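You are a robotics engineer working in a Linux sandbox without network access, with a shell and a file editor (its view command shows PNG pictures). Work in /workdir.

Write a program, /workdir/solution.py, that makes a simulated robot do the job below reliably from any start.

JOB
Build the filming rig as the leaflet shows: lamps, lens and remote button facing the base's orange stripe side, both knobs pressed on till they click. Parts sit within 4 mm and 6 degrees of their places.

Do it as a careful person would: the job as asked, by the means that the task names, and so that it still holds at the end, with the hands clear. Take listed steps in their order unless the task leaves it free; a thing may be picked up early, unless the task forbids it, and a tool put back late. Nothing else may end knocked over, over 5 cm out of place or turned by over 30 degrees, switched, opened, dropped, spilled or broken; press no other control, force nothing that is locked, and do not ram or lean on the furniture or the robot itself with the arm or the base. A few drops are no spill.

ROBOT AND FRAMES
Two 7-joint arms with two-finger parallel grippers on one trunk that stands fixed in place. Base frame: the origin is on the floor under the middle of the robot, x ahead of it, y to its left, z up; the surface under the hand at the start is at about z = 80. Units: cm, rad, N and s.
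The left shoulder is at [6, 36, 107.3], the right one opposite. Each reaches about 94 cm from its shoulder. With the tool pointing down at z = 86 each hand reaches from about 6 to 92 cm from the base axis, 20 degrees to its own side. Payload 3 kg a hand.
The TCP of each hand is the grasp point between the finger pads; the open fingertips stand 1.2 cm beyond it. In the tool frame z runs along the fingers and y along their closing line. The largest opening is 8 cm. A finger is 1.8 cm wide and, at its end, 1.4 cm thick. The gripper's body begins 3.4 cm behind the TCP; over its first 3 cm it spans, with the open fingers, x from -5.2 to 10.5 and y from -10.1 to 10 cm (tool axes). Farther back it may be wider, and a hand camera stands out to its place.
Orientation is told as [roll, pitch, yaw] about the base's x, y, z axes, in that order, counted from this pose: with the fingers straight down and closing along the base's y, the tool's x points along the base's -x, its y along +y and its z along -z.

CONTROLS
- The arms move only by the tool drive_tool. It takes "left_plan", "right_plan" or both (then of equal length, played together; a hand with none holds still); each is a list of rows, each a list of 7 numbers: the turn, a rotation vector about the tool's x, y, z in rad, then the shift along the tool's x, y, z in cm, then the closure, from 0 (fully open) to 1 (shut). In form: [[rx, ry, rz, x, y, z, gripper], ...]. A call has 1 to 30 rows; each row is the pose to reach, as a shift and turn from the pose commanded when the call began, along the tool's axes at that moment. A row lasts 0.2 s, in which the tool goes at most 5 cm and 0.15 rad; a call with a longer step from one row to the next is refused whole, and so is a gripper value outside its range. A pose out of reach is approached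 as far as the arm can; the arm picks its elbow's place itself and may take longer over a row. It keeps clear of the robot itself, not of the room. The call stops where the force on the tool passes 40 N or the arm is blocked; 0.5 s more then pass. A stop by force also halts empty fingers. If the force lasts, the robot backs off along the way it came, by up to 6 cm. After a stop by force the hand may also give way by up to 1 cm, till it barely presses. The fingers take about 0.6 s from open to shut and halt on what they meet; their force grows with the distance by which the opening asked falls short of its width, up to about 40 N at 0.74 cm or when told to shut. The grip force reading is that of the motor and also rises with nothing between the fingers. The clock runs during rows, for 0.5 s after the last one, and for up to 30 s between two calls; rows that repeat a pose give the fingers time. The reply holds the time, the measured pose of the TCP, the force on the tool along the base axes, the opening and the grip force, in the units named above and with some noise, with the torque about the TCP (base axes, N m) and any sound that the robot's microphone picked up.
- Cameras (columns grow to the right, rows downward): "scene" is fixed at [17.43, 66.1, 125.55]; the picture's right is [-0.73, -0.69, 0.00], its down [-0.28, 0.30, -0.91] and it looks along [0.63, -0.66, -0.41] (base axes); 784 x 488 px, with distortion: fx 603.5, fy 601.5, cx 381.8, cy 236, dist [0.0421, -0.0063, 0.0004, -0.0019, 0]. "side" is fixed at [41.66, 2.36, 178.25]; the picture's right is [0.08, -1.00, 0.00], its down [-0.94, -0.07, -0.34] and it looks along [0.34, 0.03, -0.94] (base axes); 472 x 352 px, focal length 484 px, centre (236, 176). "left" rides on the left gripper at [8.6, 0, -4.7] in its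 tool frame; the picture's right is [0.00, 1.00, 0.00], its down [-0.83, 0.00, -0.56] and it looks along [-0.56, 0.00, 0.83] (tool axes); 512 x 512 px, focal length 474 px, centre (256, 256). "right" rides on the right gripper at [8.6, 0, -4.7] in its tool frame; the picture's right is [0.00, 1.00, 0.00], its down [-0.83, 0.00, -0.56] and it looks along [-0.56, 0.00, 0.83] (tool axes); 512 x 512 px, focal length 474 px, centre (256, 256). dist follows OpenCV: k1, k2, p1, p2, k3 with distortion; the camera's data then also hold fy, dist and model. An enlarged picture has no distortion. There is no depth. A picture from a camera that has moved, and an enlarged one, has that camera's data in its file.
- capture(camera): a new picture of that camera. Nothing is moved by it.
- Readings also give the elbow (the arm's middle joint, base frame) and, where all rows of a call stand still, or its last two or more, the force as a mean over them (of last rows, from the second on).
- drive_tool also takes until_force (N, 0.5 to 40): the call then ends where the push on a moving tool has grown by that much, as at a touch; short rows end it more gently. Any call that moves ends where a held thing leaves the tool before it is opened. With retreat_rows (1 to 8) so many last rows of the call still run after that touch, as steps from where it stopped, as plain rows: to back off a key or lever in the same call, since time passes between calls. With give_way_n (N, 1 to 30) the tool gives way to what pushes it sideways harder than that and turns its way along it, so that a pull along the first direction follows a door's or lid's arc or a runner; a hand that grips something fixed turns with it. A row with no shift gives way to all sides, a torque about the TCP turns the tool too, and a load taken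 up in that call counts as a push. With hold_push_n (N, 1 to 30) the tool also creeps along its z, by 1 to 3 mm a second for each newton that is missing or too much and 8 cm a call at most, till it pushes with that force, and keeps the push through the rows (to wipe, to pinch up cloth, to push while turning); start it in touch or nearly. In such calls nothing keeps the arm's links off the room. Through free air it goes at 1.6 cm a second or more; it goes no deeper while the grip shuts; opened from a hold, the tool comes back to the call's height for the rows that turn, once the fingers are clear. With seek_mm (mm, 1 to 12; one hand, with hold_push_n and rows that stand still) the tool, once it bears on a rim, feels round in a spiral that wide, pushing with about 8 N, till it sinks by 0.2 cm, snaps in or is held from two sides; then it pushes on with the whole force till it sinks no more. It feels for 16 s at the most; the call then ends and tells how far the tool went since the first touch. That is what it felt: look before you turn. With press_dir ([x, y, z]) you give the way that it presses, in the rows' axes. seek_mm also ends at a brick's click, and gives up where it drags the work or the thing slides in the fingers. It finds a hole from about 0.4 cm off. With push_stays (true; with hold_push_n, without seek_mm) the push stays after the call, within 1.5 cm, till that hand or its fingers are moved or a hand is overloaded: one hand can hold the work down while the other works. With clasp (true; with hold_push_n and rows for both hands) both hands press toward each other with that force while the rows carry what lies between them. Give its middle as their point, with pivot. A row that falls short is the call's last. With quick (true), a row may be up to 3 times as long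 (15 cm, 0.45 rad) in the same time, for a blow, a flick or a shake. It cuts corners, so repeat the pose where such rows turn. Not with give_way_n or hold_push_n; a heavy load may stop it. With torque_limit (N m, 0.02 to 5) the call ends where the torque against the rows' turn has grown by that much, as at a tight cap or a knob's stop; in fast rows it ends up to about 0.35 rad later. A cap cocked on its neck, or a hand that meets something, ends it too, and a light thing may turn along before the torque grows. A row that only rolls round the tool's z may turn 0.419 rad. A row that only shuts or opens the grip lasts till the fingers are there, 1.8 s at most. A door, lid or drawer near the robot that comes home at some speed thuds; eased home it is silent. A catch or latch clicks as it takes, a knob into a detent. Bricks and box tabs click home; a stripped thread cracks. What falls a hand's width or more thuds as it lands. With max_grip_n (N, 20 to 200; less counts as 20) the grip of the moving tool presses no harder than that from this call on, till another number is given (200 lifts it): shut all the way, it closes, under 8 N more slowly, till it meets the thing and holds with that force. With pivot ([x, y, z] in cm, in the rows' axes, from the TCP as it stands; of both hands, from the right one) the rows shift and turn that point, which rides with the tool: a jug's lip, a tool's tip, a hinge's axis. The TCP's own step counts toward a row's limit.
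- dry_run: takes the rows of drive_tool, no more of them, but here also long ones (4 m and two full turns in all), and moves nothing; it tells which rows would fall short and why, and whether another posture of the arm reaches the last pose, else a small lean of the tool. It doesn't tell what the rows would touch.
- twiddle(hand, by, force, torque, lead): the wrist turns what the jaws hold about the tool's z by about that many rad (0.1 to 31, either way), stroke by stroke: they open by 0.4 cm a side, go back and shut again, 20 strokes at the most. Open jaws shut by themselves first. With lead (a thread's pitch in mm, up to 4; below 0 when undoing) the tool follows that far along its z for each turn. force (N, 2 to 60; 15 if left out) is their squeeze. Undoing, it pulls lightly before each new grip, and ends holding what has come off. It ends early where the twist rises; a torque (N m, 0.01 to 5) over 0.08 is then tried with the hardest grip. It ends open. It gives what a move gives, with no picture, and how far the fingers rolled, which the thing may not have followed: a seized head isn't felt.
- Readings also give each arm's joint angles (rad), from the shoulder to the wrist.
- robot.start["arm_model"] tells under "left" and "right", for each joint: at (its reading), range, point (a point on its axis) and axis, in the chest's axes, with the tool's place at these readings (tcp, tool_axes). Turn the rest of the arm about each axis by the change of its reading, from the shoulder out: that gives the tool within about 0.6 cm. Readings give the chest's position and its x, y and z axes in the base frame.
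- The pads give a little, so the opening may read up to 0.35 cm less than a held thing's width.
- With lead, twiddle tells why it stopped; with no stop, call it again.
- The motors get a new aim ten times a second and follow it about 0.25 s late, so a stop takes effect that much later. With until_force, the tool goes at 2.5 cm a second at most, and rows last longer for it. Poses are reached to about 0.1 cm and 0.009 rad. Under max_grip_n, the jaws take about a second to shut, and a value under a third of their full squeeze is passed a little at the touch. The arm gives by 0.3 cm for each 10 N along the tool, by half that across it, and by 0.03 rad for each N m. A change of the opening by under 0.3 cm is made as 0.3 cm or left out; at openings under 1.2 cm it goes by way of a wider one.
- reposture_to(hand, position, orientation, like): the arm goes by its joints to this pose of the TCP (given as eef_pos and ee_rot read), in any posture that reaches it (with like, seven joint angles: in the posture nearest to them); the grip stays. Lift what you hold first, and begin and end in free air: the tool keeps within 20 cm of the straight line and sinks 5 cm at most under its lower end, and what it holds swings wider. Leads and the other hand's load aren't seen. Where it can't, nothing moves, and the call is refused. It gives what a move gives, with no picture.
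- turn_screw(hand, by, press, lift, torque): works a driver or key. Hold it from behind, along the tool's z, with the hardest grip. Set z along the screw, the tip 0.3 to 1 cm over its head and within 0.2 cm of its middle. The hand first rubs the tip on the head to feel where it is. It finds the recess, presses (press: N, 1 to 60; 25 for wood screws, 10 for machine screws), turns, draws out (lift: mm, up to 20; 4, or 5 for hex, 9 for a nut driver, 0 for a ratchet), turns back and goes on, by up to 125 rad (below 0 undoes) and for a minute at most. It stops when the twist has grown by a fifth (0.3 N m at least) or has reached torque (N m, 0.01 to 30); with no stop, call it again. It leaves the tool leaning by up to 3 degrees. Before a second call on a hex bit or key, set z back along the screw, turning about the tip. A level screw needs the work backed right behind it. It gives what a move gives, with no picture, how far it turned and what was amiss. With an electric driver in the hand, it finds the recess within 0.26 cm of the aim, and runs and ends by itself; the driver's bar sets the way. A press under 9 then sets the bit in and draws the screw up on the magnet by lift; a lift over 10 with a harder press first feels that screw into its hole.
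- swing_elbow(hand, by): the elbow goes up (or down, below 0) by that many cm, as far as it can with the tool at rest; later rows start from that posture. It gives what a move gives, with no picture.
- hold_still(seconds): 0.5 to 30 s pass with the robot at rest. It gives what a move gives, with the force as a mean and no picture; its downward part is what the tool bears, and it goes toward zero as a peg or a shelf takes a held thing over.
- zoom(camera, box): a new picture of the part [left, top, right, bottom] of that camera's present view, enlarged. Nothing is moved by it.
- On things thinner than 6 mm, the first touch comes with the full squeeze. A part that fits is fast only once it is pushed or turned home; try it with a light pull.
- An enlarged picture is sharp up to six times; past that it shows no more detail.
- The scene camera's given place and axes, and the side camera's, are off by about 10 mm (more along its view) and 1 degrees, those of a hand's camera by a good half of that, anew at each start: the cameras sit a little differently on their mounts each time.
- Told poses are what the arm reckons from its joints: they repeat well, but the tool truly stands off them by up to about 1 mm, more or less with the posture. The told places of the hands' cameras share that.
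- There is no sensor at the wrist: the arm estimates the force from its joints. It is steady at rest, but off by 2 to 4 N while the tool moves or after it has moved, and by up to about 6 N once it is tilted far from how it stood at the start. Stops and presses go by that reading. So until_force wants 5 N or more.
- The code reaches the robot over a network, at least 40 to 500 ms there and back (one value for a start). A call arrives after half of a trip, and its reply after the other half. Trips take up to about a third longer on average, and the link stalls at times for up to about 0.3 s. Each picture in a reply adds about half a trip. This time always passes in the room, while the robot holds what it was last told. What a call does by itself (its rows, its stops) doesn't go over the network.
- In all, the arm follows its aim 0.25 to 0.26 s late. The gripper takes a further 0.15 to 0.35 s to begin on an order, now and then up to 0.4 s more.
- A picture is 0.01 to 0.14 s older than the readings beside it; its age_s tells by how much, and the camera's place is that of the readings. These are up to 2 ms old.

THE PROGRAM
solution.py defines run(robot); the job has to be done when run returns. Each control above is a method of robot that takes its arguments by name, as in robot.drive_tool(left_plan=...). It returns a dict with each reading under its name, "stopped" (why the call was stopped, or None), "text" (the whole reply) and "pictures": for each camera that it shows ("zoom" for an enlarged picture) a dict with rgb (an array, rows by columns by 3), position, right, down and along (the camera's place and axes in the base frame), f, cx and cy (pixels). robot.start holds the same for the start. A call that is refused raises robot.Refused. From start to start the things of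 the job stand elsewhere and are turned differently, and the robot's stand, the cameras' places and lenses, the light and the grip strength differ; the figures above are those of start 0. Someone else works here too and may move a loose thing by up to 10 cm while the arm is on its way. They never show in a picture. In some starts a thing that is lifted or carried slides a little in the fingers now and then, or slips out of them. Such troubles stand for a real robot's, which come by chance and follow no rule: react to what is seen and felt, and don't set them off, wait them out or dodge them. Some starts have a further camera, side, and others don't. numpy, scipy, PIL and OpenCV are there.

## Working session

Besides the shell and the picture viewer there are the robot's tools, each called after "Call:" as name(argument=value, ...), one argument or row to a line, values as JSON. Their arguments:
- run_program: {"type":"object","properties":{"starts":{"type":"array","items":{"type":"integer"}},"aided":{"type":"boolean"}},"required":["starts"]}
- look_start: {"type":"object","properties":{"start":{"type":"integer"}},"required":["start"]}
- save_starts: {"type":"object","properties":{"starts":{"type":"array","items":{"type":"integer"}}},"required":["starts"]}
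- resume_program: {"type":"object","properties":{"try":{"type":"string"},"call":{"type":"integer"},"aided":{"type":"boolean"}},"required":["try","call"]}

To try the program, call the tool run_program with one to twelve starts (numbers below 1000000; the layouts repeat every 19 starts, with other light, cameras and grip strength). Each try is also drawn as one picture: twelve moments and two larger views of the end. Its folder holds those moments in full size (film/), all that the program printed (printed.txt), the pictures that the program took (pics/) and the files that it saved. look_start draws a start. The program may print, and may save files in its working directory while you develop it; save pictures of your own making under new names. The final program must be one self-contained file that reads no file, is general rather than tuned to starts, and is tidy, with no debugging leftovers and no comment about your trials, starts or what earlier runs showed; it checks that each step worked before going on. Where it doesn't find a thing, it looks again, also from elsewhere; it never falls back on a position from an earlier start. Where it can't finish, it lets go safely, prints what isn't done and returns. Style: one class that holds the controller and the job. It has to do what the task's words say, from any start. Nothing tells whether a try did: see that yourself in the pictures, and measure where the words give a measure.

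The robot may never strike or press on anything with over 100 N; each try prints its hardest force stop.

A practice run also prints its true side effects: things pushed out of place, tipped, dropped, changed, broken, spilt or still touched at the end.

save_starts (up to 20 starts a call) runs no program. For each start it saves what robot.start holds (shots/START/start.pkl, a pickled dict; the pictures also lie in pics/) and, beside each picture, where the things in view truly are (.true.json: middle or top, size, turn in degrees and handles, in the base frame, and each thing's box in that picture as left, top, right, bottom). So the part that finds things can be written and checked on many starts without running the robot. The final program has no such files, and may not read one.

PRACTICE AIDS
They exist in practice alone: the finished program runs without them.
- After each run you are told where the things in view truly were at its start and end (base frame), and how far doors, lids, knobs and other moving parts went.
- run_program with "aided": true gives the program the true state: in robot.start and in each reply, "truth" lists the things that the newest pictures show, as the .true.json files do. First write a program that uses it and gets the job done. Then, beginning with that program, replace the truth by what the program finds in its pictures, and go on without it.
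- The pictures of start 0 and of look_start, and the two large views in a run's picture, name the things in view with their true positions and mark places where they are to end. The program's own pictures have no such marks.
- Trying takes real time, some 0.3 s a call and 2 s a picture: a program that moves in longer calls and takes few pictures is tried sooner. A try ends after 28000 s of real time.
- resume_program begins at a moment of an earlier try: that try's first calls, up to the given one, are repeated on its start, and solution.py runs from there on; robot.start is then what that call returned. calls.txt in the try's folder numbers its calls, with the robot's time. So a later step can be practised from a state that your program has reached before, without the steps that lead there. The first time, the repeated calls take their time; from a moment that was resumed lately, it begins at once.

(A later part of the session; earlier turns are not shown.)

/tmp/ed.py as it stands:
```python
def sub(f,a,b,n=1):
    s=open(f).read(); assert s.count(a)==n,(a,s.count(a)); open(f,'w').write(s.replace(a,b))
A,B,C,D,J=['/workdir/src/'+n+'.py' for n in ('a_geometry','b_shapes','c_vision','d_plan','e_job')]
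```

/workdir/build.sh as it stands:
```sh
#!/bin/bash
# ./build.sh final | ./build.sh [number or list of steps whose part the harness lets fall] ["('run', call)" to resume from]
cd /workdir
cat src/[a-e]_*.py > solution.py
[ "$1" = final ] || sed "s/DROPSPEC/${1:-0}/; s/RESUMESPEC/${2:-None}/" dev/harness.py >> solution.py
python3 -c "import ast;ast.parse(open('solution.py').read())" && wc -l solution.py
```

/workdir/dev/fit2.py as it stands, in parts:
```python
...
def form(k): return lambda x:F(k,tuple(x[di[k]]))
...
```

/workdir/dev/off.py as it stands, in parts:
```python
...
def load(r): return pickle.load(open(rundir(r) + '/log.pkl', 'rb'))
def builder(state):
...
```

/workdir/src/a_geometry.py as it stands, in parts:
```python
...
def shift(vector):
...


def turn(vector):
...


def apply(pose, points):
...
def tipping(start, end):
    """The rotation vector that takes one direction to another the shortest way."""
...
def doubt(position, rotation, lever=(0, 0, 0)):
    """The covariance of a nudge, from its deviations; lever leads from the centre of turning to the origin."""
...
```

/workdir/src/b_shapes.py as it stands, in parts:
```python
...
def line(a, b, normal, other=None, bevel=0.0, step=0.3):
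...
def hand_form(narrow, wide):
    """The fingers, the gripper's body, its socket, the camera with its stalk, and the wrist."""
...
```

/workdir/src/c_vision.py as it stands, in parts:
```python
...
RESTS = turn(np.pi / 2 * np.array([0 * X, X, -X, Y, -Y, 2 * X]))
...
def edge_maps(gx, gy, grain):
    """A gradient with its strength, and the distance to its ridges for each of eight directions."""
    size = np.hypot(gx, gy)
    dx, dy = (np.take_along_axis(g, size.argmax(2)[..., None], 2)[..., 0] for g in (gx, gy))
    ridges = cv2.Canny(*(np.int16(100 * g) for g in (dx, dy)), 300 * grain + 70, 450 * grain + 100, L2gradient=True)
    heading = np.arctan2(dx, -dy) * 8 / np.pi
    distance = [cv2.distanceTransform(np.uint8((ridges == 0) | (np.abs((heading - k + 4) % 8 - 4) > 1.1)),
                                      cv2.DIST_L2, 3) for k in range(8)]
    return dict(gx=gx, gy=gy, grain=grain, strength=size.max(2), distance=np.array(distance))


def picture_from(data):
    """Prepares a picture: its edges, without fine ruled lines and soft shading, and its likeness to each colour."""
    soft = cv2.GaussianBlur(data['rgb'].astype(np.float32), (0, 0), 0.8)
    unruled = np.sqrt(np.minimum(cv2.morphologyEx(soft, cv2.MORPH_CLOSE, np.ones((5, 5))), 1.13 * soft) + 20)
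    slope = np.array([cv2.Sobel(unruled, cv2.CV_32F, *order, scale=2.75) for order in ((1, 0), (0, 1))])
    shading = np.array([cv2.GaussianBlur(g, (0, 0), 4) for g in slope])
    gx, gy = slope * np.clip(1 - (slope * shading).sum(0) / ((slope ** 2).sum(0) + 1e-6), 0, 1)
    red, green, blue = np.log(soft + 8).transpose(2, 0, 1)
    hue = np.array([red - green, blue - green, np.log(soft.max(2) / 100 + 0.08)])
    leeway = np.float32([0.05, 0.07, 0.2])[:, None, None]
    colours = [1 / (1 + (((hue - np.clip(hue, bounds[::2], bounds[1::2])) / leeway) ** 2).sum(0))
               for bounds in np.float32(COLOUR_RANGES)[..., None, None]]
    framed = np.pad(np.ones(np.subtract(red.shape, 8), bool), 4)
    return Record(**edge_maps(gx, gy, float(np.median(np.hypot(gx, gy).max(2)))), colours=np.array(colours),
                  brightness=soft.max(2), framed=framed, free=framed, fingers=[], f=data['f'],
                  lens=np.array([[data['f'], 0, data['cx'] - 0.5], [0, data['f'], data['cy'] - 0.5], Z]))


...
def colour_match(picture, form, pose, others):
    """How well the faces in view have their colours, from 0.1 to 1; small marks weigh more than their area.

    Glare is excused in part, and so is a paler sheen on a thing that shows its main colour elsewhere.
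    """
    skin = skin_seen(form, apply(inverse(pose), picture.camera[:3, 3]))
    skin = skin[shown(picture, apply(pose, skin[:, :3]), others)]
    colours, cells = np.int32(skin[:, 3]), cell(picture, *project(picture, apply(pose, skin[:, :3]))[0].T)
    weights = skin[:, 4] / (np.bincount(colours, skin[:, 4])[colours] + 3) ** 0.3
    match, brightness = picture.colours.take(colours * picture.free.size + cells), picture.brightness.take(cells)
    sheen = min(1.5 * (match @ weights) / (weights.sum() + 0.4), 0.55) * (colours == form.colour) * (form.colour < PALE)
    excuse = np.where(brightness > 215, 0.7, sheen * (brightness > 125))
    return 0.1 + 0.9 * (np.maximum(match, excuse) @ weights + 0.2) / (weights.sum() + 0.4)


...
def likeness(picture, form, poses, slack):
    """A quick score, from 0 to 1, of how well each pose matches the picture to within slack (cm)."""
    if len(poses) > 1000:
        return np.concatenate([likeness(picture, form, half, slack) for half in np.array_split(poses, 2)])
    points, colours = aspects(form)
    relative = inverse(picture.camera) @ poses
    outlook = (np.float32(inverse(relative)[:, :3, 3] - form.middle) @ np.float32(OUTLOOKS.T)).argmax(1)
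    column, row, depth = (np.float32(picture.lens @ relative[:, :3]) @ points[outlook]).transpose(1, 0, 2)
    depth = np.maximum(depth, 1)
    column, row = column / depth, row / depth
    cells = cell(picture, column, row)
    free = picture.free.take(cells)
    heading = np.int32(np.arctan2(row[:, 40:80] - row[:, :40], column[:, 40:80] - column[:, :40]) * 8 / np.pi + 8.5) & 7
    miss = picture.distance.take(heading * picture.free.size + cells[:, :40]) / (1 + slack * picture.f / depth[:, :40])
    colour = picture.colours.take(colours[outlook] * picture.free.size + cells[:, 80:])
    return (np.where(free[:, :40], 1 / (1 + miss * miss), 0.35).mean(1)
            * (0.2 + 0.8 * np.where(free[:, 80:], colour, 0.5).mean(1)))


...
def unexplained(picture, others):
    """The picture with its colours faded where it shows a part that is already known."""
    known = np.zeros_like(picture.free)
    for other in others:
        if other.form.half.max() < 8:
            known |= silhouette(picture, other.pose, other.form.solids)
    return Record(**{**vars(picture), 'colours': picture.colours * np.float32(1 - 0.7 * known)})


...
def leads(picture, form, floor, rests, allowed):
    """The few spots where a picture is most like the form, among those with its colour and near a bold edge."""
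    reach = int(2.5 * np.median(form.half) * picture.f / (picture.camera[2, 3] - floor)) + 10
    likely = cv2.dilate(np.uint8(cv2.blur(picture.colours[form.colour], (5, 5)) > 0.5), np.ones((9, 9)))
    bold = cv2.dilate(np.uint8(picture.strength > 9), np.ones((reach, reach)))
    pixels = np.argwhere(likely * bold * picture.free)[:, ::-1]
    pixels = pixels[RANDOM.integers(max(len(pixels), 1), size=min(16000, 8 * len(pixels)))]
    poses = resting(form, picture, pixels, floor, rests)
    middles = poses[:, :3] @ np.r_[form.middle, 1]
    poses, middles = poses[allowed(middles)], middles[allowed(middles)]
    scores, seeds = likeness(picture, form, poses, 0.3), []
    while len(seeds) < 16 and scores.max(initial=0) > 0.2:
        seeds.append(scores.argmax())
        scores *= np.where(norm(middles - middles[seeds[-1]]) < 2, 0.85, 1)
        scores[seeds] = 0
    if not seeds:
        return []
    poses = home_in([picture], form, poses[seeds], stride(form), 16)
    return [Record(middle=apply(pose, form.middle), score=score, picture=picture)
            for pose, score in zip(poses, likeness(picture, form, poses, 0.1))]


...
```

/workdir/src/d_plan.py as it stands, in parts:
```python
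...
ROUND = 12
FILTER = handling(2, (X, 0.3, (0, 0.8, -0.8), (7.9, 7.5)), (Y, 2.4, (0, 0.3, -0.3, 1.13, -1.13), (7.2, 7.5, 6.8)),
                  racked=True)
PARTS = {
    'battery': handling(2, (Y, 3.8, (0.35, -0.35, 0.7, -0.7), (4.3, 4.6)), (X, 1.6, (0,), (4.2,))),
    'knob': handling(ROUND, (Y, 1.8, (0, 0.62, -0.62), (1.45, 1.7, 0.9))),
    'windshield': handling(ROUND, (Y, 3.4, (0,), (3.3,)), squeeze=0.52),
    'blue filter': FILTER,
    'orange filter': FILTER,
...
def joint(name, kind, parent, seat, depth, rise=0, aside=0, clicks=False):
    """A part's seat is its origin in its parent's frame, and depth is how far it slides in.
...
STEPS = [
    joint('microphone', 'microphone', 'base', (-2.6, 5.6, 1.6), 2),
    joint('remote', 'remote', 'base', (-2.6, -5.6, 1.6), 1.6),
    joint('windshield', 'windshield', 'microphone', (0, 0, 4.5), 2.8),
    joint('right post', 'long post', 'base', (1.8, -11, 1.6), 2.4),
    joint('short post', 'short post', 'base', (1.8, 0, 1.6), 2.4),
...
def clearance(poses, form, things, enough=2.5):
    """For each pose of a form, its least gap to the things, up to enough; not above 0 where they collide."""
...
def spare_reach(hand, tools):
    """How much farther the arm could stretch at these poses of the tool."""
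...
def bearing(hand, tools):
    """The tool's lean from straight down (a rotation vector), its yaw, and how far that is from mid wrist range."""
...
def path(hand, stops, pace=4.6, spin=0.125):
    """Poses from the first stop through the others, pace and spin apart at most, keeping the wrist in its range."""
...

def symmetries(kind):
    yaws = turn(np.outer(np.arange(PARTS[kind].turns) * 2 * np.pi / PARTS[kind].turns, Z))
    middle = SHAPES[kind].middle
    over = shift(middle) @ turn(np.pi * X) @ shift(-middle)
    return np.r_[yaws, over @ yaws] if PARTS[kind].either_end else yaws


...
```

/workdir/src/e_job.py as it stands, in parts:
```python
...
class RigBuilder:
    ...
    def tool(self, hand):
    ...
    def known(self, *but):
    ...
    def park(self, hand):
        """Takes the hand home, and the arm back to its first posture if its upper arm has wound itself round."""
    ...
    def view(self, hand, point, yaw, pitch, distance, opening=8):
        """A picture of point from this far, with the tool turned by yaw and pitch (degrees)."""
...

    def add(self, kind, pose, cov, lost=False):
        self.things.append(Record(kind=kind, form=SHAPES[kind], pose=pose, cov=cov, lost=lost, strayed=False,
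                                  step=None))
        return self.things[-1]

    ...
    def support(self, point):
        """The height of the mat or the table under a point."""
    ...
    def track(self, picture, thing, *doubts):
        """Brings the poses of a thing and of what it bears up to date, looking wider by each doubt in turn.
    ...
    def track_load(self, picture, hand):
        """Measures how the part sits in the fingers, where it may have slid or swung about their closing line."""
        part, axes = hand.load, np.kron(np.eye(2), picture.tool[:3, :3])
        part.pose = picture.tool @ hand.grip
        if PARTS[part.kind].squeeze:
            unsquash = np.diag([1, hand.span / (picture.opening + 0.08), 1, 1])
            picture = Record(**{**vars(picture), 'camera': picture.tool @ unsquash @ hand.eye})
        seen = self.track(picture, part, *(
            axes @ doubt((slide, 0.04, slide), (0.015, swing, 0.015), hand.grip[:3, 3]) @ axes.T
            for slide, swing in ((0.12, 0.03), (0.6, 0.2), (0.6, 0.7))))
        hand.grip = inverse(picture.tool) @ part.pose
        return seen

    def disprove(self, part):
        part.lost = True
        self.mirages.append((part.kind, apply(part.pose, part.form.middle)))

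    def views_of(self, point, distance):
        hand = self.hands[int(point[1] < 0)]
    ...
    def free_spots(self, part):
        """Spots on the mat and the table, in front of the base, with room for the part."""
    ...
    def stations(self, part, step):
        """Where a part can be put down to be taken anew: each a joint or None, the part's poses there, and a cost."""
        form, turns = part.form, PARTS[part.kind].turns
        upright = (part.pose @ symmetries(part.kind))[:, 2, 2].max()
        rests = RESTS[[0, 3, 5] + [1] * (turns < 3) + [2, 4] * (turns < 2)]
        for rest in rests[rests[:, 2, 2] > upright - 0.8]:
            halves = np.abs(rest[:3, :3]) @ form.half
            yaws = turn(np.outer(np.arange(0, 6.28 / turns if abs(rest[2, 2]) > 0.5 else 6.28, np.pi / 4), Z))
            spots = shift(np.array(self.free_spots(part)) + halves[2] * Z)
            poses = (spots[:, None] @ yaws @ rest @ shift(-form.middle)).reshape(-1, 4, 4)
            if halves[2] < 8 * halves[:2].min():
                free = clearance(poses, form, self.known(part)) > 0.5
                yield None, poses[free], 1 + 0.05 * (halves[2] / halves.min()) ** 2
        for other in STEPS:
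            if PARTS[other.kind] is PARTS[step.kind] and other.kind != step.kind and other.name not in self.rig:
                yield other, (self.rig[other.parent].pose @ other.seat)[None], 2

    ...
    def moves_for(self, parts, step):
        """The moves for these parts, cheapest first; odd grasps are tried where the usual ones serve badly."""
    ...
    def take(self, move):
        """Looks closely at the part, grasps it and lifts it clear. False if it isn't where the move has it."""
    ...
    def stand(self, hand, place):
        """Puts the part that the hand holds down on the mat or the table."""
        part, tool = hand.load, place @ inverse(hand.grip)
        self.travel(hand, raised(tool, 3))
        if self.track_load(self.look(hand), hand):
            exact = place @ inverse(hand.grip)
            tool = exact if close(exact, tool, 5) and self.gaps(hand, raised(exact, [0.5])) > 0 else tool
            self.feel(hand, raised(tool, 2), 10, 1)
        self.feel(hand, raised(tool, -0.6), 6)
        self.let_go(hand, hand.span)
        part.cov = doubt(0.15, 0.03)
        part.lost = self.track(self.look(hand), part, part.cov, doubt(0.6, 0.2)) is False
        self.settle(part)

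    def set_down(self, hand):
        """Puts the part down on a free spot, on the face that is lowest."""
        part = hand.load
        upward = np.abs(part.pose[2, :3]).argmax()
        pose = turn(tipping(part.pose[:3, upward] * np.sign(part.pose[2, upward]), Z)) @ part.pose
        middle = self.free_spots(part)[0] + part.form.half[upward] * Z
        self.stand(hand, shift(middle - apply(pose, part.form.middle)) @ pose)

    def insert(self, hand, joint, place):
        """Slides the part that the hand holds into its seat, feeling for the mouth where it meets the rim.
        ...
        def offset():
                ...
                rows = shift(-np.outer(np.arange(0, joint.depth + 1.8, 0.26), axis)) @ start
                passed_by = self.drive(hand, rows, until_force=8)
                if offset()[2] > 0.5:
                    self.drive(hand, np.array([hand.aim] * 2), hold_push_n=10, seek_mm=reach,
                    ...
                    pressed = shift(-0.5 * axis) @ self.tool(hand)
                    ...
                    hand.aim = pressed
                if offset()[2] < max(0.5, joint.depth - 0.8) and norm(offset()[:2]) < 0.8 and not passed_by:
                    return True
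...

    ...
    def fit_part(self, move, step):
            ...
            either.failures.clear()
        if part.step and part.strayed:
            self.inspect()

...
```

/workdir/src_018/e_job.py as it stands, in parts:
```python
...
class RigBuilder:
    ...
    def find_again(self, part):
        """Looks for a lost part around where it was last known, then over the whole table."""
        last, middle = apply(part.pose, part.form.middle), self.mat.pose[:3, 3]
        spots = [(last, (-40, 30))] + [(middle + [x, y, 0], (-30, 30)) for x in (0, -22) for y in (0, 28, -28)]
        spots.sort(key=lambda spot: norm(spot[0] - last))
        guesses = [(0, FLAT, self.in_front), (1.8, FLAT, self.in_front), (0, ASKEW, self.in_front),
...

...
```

View /workdir/v/f45.png

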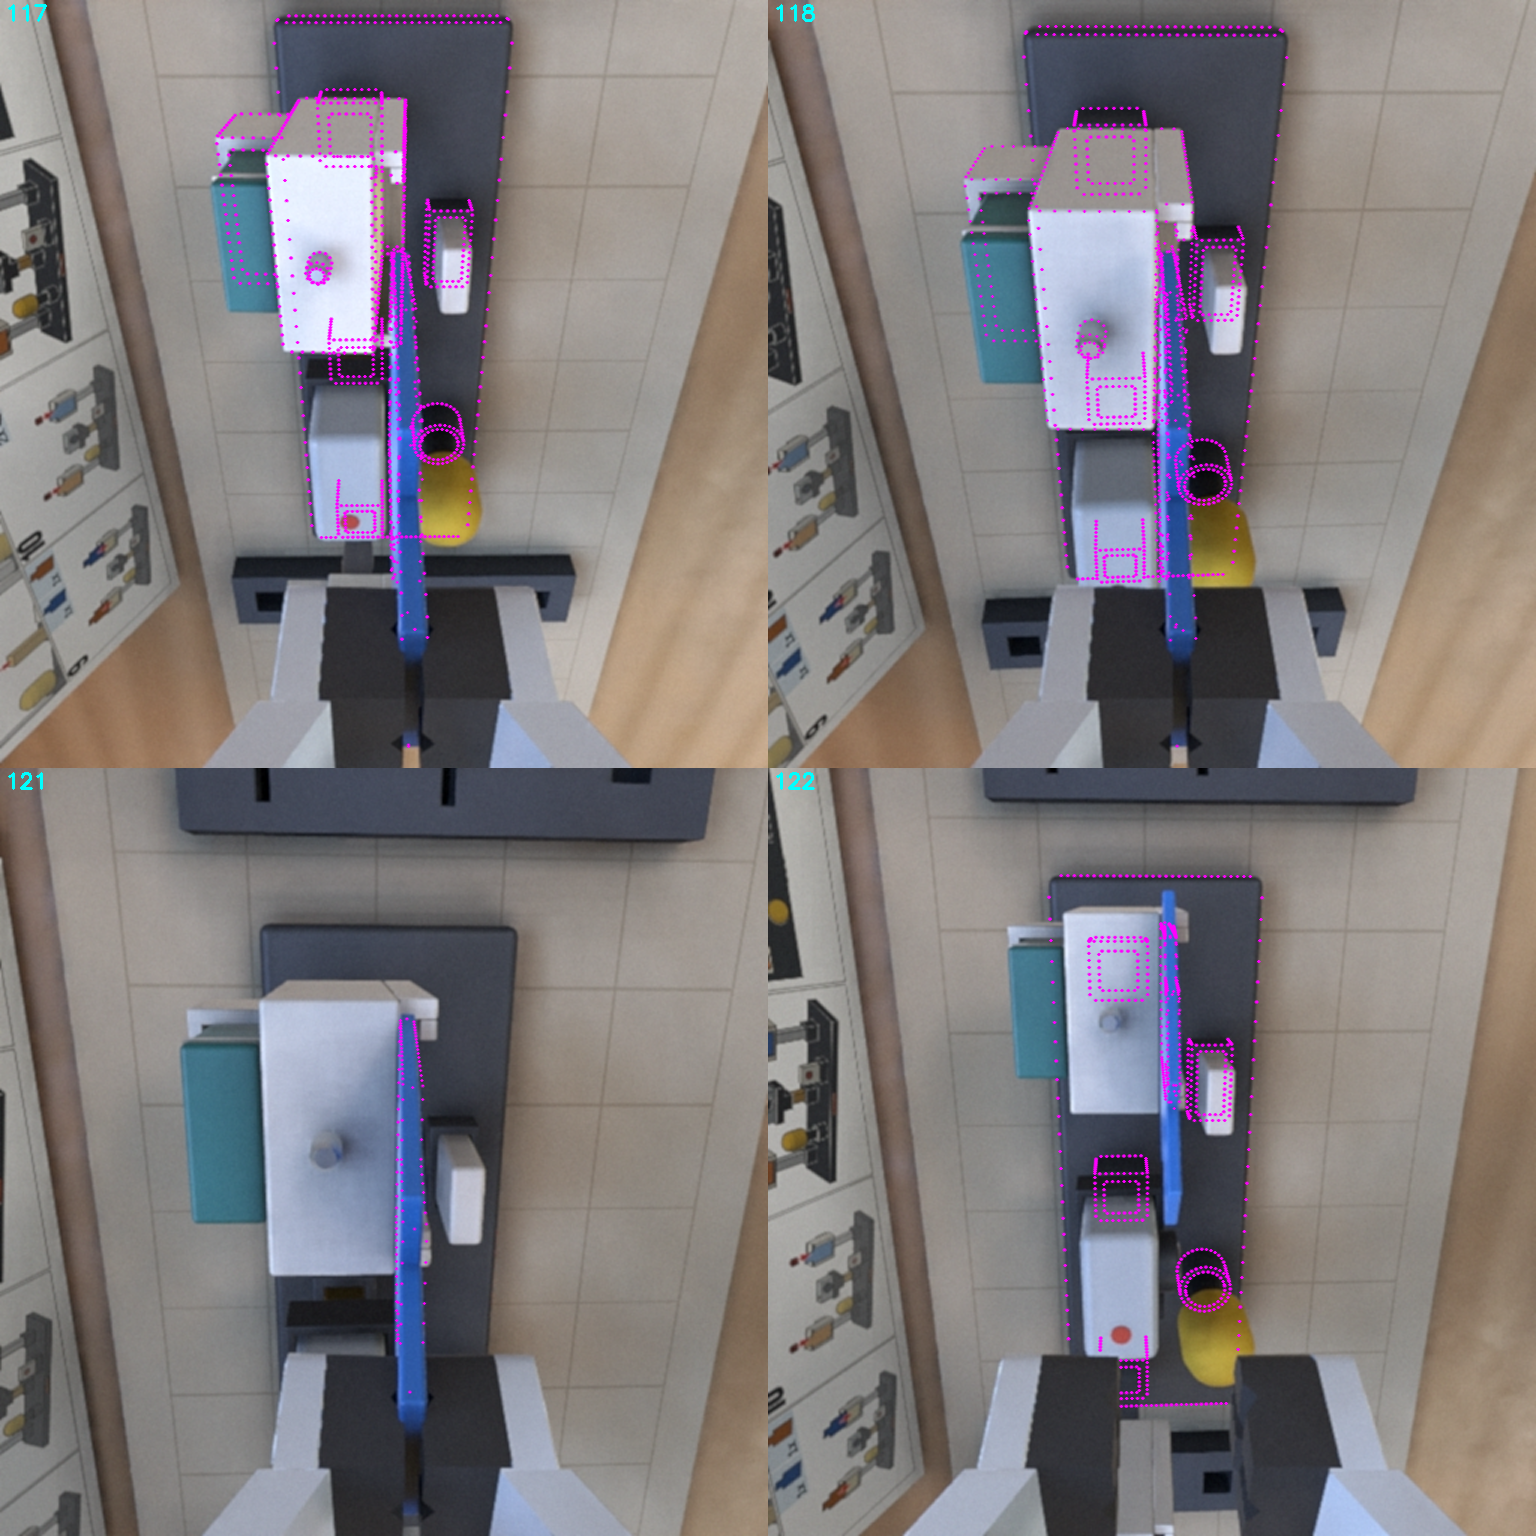

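```bash
cd /workdir; cp -r src src_021; python3 - <<'E'
exec(open('/tmp/ed.py').read())
# memory
sub(C,"distance=np.array(distance))","distance=np.uint8(np.clip(distance, 0, 63) * 4))")
sub(C,'''"""A gradient with its strength, and the distance to its ridges for each of eight directions."""''',
 '''"""A gradient with its strength, and the distance (in quarter pixels) to its ridges in each of eight directions."""''')
sub(C,"""    miss = picture.distance.take(heading * picture.free.size + cells[:, :40]) / (1 + slack * picture.f / depth[:, :40])
    colour = picture.colours.take(colours[outlook] * picture.free.size + cells[:, 80:])
""","""    leeway = 4 + 4 * slack * picture.f / depth[:, :40]
    miss = picture.distance.take(heading * picture.free.size + cells[:, :40]) / leeway
    colour = picture.colours.take(colours[outlook] * picture.free.size + cells[:, 80:]) / np.float32(255)
""")
sub(C,"colours = [1 / (1 + (((hue","colours = [255 / (1 + (((hue")
sub(C,"colours=np.array(colours),","colours=np.uint8(colours),")
sub(C,"match, brightness = picture.colours.take(colours * picture.free.size + cells), picture.brightness.take(cells)",
 "match = picture.colours.take(colours * picture.free.size + cells) / 255\n    brightness = picture.brightness.take(cells)")
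sub(C,"'colours': picture.colours * np.float32(1 - 0.7 * known)})","'colours': np.where(known, picture.colours // 3, picture.colours)})")
sub(C,"cv2.blur(picture.colours[form.colour], (5, 5)) > 0.5)","cv2.blur(picture.colours[form.colour], (5, 5)) > 127)")
sub(C,"brightness=soft.max(2), framed","brightness=np.uint8(soft.max(2)), framed")
# cross view
sub(J,'''    def add(self, kind''','''    def look_across(self, hand):
        """A picture of the part that this hand holds, taken from the side by the other hand."""
        other = self.working = self.hands[hand is self.hands[0]]
        try:
            picture = self.view(other, apply(hand.load.pose, hand.load.form.middle), -40 * other.side, -32, 40)
        finally:
            self.working = hand
            self.park(other)
        picture.fingers.append(Record(form=hand_form(hand.span, hand.span), pose=self.tool(hand)))
        return picture

    def add(self, kind''')
sub(J,'''        """Measures how the part sits in the fingers, where it may have slid or swung about their closing line."""
        part, axes = hand.load, np.kron(np.eye(2), picture.tool[:3, :3])
        part.pose = picture.tool @ hand.grip
        if PARTS[part.kind].squeeze:
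            unsquash = np.diag([1, hand.span / (picture.opening + 0.08), 1, 1])
            picture = Record(**{**vars(picture), 'camera': picture.tool @ unsquash @ hand.eye})
        seen = self.track(picture, part, *(
            axes @ doubt((slide, 0.04, slide), (0.015, swing, 0.015), hand.grip[:3, 3]) @ axes.T
            for slide, swing in ((0.12, 0.03), (0.6, 0.2), (0.6, 0.7))))
''','''        """Measures how the part sits in the fingers, where it may have slid or swung about their closing line.

        The hand's own camera can't tell how a thin filter has swung, so the other hand looks at that first.
        """
        part, axes, pose = hand.load, np.kron(np.eye(2), picture.tool[:3, :3]), picture.tool @ hand.grip
        doubts = [axes @ doubt((slide, 0.04, slide), (0.015, swing, 0.015), hand.grip[:3, 3]) @ axes.T
                  for slide, swing in ((0.12, 0.03), (0.6, 0.2), (0.6, 0.7))]
        if PARTS[part.kind] is FILTER:
            across, part.pose = self.look_across(hand), pose
            if self.track(across, part, *(cov + doubt(0.12, 0) for cov in doubts)):
                pose, doubts = part.pose, [part.cov + doubt(0.15, 0.005)]
        if PARTS[part.kind].squeeze:
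            unsquash = np.diag([1, hand.span / (picture.opening + 0.08), 1, 1])
            picture = Record(**{**vars(picture), 'camera': picture.tool @ unsquash @ hand.eye})
        part.pose = pose
        seen = self.track(picture, part, *doubts)
''')
sub(J,"if offset()[2] < max(0.5, joint.depth - 0.8) and","if offset()[2] < np.clip(joint.depth - 0.8, 0.5, 2) and")
sub(J,"        if part.step and part.strayed:","        if part.step and (part.strayed or PARTS[part.kind] is FILTER):")
E
grep -n "colours\|distance" src/*.py | grep -v "^src/b" | cut -c1-170
```

```text
src/a_geometry.py:3:Every part is known by its shape. Its pose is found by fitting that shape's edges and colours to pictures. A search
src/c_vision.py:12:    """A gradient with its strength, and the distance (in quarter pixels) to its ridges in each of eight directions."""
src/c_vision.py:17:    distance = [cv2.distanceTransform(np.uint8((ridges == 0) | (np.abs((heading - k + 4) % 8 - 4) > 1.1)),
src/c_vision.py:19:    return dict(gx=gx, gy=gy, grain=grain, strength=size.max(2), distance=np.uint8(np.clip(distance, 0, 63) * 4))
src/c_vision.py:32:    colours = [255 / (1 + (((hue - np.clip(hue, bounds[::2], bounds[1::2])) / leeway) ** 2).sum(0))
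src/c_vision.py:35:    return Record(**edge_maps(gx, gy, float(np.median(np.hypot(gx, gy).max(2)))), colours=np.uint8(colours),
src/c_vision.py:121:    """How well the faces in view have their colours, from 0.1 to 1; small marks weigh more than their area.
src/c_vision.py:127:    colours, cells = np.int32(skin[:, 3]), cell(picture, *project(picture, apply(pose, skin[:, :3]))[0].T)
src/c_vision.py:128:    weights = skin[:, 4] / (np.bincount(colours, skin[:, 4])[colours] + 3) ** 0.3
src/c_vision.py:129:    match = picture.colours.take(colours * picture.free.size + cells) / 255
src/c_vision.py:131:    sheen = min(1.5 * (match @ weights) / (weights.sum() + 0.4), 0.55) * (colours == form.colour) * (form.colour < PALE)
src/c_vision.py:137:    """For each outlook: 40 edge points, the same a little along their edges, and 20 skin points; and their colours."""
src/c_vision.py:155:    points, colours = aspects(form)
src/c_vision.py:165:    miss = picture.distance.take(heading * picture.free.size + cells[:, :40]) / leeway
src/c_vision.py:166:    colour = picture.colours.take(colours[outlook] * picture.free.size + cells[:, 80:]) / np.float32(255)
src/c_vision.py:235:    """The picture with its colours faded where it shows a part that is already known."""
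src/c_vision.py:240:    return Record(**{**vars(picture), 'colours': np.where(known, picture.colours // 3, picture.colours)})
src/c_vision.py:262:    likely = cv2.dilate(np.uint8(cv2.blur(picture.colours[form.colour], (5, 5)) > 127), np.ones((9, 9)))
src/e_job.py:157:    def view(self, hand, point, yaw, pitch, distance, opening=8):
src/e_job.py:161:        return self.look_from(hand, shift(point - distance * camera[:3, 2] - camera[:3, 3]) @ tool, opening)
src/e_job.py:196:            for point, yaw, pitch, distance, opening in (((0, 0, 0), 40, -5, 36, 4.5), ((0, 0, 0), -55, 5, 36, 4.5),
src/e_job.py:199:                pictures.append(self.view(hand, point, side * yaw, pitch, distance, opening))
src/e_job.py:378:    def views_of(self, point, distance):
src/e_job.py:380:        return [self.view(hand, point, hand.side * yaw, 0, distance) for yaw in (-40, 30)]
```

```bash
cd /workdir; python3 - <<'E'
exec(open('/tmp/ed.py').read())
sub(J,'''        """Where a part can be put down to be taken anew: each a joint or None, the part's poses there, and a cost."""
        form, turns = part.form, PARTS[part.kind].turns
        upright = (part.pose @ symmetries(part.kind))[:, 2, 2].max()
        rests = RESTS[[0, 3, 5] + [1] * (turns < 3) + [2, 4] * (turns < 2)]
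        for rest in rests[rests[:, 2, 2] > upright - 0.8]:
            halves = np.abs(rest[:3, :3]) @ form.half
            yaws = turn(np.outer(np.arange(0, 6.28 / turns if abs(rest[2, 2]) > 0.5 else 6.28, np.pi / 4), Z))
''','''        """Where a part can be put down to be taken anew: each a joint or None, the part's poses there, and a cost.

        A round part that lies on its side may be put down aslant, to tip onto its foot by itself.
        """
        form, turns = part.form, PARTS[part.kind].turns
        upright = (part.pose @ symmetries(part.kind))[:, 2, 2].max()
        rests = RESTS[[0, 3, 5] + [1] * (turns < 3) + [2, 4] * (turns < 2)]
        aslant = turn([0.45 * np.arctan(form.half[0] / form.half[2]) * Y])[:int(turns == ROUND and upright < 0.5)]
        for rest in (*rests[rests[:, 2, 2] > upright - 0.8], *aslant):
            halves = np.abs(rest[:3, :3]) @ form.half
            yaws = turn(np.outer(np.arange(0, 6.28 / turns if abs(rest[2, 2]) > 0.999 else 6.28, np.pi / 4), Z))
''')
sub(J,'''        part.cov = doubt(0.15, 0.03)
        part.lost =''','''        middle = apply(part.pose, part.form.middle)
        part.pose, part.cov = levelled(part, np.r_[middle[:2], self.support(middle)]), doubt(0.15, 0.03)
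        part.lost =''')
sub(J,'''        """Puts the part down on a free spot, on the face that is lowest."""
        part = hand.load
        upward = np.abs(part.pose[2, :3]).argmax()
        pose = turn(tipping(part.pose[:3, upward] * np.sign(part.pose[2, upward]), Z)) @ part.pose
        middle = self.free_spots(part)[0] + part.form.half[upward] * Z
        self.stand(hand, shift(middle - apply(pose, part.form.middle)) @ pose)
''','''        self.stand(hand, levelled(hand.load, self.free_spots(hand.load)[0]))
''')
sub(D,'''def symmetries(kind):''','''def levelled(part, spot):
    """The pose of a part that has come to rest over this spot, on the face that is lowest now."""
    upward = np.abs(part.pose[2, :3]).argmax()
    pose = turn(tipping(part.pose[:3, upward] * np.sign(part.pose[2, upward]), Z)) @ part.pose
    return shift(spot + part.form.half[upward] * Z - apply(pose, part.form.middle)) @ pose


def symmetries(kind):''')
E
grep -n "PLAN left knob" runs/021_start55/trace.txt | cut -c1-170 | head -8; ls -la runs/021_start55; grep -n "PLAN.*knob" runs/017_start18/trace.txt | cut -c1-170; grep -A22 "survey cpu" runs/017_start18/trace.txt | grep knob
```

```text
1492:[1393.8 c494] PLAN left knob left cost 2.2 w1.8  [0.  0.  1.7] [ 0. -7.] 3 15.4 -> [-0. -4.] 0 1.3 cpu 1.0
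1596:[1455.2 c521] PLAN left knob left cost 2.6 w1.8  [0.  0.  1.7] [ -0. -10.] -107 12.0 -> [ -0. -11.] -1 3.9 cpu 0.9
1632:[1515.9 c539] PLAN left knob left cost 28.0 w1.8 STATION [57.  5. 81.] [0.62 0.   1.45] [0. 0.] -77 8.8 -> [ 0. -0.] -45 22.3 cpu 13.1
1663:[1567.5 c553] PLAN left knob left cost 27.9 w1.8 STATION [57.  5. 81.] [0.62 0.   1.45] [-0. -0.] -45 22.4 -> [ 0. -0.] -45 22.3 cpu 15.3
1698:[1602.0 c567] PLAN left knob left cost 27.9 w1.8 STATION [57.  5. 81.] [0.62 0.   1.45] [-0. -0.] -45 22.3 -> [ 0. -0.] -45 22.3 cpu 16.7
1733:[1638.1 c581] PLAN left knob left cost 27.9 w1.8 STATION [57.  5. 81.] [0.62 0.   1.45] [-0. -0.] -45 22.4 -> [ 0. -0.] -45 22.3 cpu 14.6
1768:[1671.9 c595] PLAN left knob left cost 27.9 w1.8 STATION [57.  5. 81.] [0.62 0.   1.45] [-0. -0.] -45 22.3 -> [ 0. -0.] -45 22.3 cpu 16.3
1803:[1707.3 c609] PLAN left knob left cost 27.9 w1.8 STATION [57.  5. 81.] [0.62 0.   1.45] [-0. -0.] -45 22.4 -> [ 0. -0.] -45 22.3 cpu 13.9
total 151568
drwxr-xr-x  4 agent agent      4096 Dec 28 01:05 .
drwxr-xr-x 74 agent agent      4096 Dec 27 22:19 ..
-rw-r--r--  1 agent agent     45790 Jan  1  1970 calls.txt
drwxr-xr-x  2 agent agent      4096 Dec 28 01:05 film
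-rw-r--r--  1 agent agent   1517592 Jan  1  1970 film.png
-rw-r--r--  1 agent agent 152997805 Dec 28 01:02 log.pkl
drwxr-xr-x  2 agent agent     36864 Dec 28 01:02 pics
-rw-r--r--  1 agent agent       365 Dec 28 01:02 printed.txt
-rw-r--r--  1 agent agent    100012 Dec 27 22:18 solution.py
-rw-r--r--  1 agent agent    469106 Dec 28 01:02 trace.txt
565:[ 588.2 c253] PLAN right knob left cost 2.1 w1.8  [0.  0.  1.7] [ -2. -15.] -8 27.9 -> [ -0. -11.] 0 3.5 cpu 22.5
605:[ 620.9 c269] PLAN left knob left cost 16.1 w1.8  [-0.62  0.    1.45] [ -6. -45.] -188 44.8 -> [ -0. -42.] 0 23.7 cpu 20.8
[  56.6 c26]    knob (array([63.24, 35.95, 81.18]), array([  0. ,  -0. , 112.1]))
[  56.6 c26]    knob (array([48.56, 36.88, 80.83]), array([ -6.1, -89.8,  -6.1]))
```

```bash
cd /workdir; cat > dev/replan.py <<'E'
"""replan.py RUN CALL STEP: plans on offline from the state of the first picture after that call"""
import sys; sys.path.insert(0,'/workdir/dev')
from simplan import *
L=load(sys.argv[1])
for call in sys.argv[2].split(','):
    e=next(x for x in L['log'] if x['call']>int(call)); b=builder(e['state']); st=next(s for s in STEPS if s.name==sys.argv[3])
    print(call,[(apply(p.pose,p.form.middle).round(1),p.pose[:3,2].round(2)) for p in b.things if p.kind==st.kind and not p.step])
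    for _ in range(4):
        t0=time.process_time()
        moves=b.moves_for([p for p in b.things if p.kind==st.kind and not p.step],st)
        if not moves: print('NONE'); break
        m=moves[0]; p=m.part
        o=[(np.degrees(bearing(m.hand,t)[0][:2]).round(),round(np.degrees(bearing(m.hand,t)[1])),round(float(spare_reach(m.hand,t)),1), round(float(clearance(t[None],hand_form(m.width,m.width+1.2),b.known(p)+b.room)[0]),2)) for t in (p.pose@m.alike@m.grasp,m.place@m.grasp)]
        print(f'   {st.name:14s}',m.hand.name[0],f'{m.cost:4.1f} w{m.width}','' if m.joint is st else 'STATION '+(m.joint.name if m.joint else str(m.place[:3,3].round())+str(m.place[2,2].round(2))),m.grasp[:3,3].round(2),*o[0],'->',*o[1],f'cpu {time.process_time()-t0:.1f}')
        p.pose=m.place
        if m.joint is st: break
        if not m.joint:
            mid=apply(p.pose,p.form.middle); p.pose=levelled(p,np.r_[mid[:2],b.support(mid)])
E
export OMP_NUM_THREADS=1; (python3 dev/replan.py 021_start55 539,553 "left knob" > /tmp/r1.txt 2>&1 &) ; python3 dev/replan.py 017_start18 269 "left knob"; sleep 20; cat /tmp/r1.txt
```

```text
269 [(array([48.6, 36.9, 80.8]), array([-0.99,  0.13,  0.  ]))]
   left knob      l  6.4 w1.8 STATION [46. -0. 80.]0.92 [-0.62  0.    1.45] [ -3. -24.] -8 44.3 0.18 -> [43. -0.] -90 14.2 0.57 cpu 63.2
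   left knob      l  1.4 w1.8  [0.  0.  1.7] [-0.  0.] -30 26.3 0.52 -> [-0.  3.] 0 10.1 0.43 cpu 1.5
539 [(array([76.4, 20.8, 81.3]), array([-0.23,  0.97,  0.  ]))]
   left knob      l  6.7 w1.8 STATION [56. -5. 80.]0.92 [0.62 0.   1.45] [-23.  -5.] -77 11.5 0.21 -> [ -0. -43.] -180 23.2 0.61 cpu 16.1
   left knob      l  2.1 w1.8  [0.  0.  1.7] [ -7. -13.] -30 20.0 0.41 -> [ -0. -11.] -1 3.9 0.29 cpu 1.2
553 [(array([56.5,  6. , 80.8]), array([-0.71,  0.7 , -0.  ]))]
   left knob      r  6.5 w1.8 STATION [67.  6. 81.]0.92 [0.62 0.   1.45] [-32. -32.] 135 13.7 0.22 -> [ -0. -22.] 0 12.2 0.61 cpu 18.9
   left knob      l  2.0 w1.8  [0.  0.  1.7] [ -7. -13.] -30 17.2 0.42 -> [ -0. -11.] -1 3.9 0.29 cpu 1.5
```

```bash
cd /workdir; ./build.sh 0 "('021_start45', 407)"; sed -n 405,410p runs/021_start45/calls.txt | cut -c1-120
```

```text
1805 solution.py
405 1157.0 s drive_tool
406 1160.1 s drive_tool
407 1160.4 s zoom
408 1165.4 s drive_tool
409 1165.7 s zoom
410 1168.1 s dry_run
```

Call:
resume_program(
  try="021_start45",
  call=407,
  aided=true,
)

```text
start 45: the program ran to its end; ended at 1390 s after 77 calls; force stops 0; side effects: none; picture: runs/022_start45/film.png
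truly, at the start (base frame, cm): rig base middle [67.3, -10.0, 82.5], turned -90.0 degrees; long post middle [57.3, 10.5, 86.4], turned -90.0 degrees; long post middle [69.3, 10.5, 86.4], turned -90.0 degrees; short post middle [63.3, 10.5, 84.4], turned -90.0 degrees; lamp head middle [44.8, 3.7, 83.5], turned 134.0 degrees; battery pack middle [36.6, -32.7, 82.6], turned -55.0 degrees; orange filter middle [72.0, -31.5, 84.8], turned -90.0 degrees; lamp head middle [68.0, 19.0, 84.0], turned -90.0 degrees; battery pack middle [56.8, -46.0, 83.1], turned -90.0 degrees; blue filter middle [65.5, -31.5, 84.8], turned -90.0 degrees; camera cradle middle [76.8, 21.0, 82.2], turned -90.0 degrees; pocket camera middle [64.9, -43.0, 82.8], turned -90.0 degrees; stick microphone middle [75.3, 10.5, 84.5], turned -90.0 degrees; microphone windshield middle [73.8, -43.0, 82.6], turned -90.0 degrees; shutter remote middle [58.8, -31.5, 83.5], turned -90.0 degrees; lamp knob middle [57.3, 26.0, 81.2], turned -90.0 degrees
truly, at the end (base frame, cm): rig base middle [67.3, -10.0, 82.5], turned -90.0 degrees; long post middle [69.2, -21.0, 87.6], turned -180.0 degrees; long post middle [69.2, 1.0, 87.6], turned -90.0 degrees; short post middle [69.1, -10.0, 85.6], turned -180.0 degrees; lamp head middle [70.1, -21.0, 94.4], turned -91.0 degrees; battery pack middle [71.6, 1.0, 93.8], turned -90.0 degrees; orange filter middle [67.9, 0.9, 95.3], turned -90.0 degrees; lamp head middle [70.0, 0.9, 94.4], turned -90.0 degrees; battery pack middle [71.6, -21.0, 93.8], turned -91.0 degrees; blue filter middle [68.1, -20.9, 95.3], turned -91.0 degrees; camera cradle middle [69.2, -10.0, 89.0], turned 90.0 degrees; pocket camera middle [68.8, -10.0, 91.9], turned -90.0 degrees;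 stick microphone middle [64.7, -4.4, 85.7], turned -81.0 degrees; microphone windshield middle [64.7, -4.4, 88.7], turned 16.0 degrees; shutter remote middle [64.7, -15.7, 84.7], turned -90.0 degrees; lamp knob middle [69.7, -21.0, 97.9], turned -146.0 degrees
The rig is built.
time 1389.8 done 16
```

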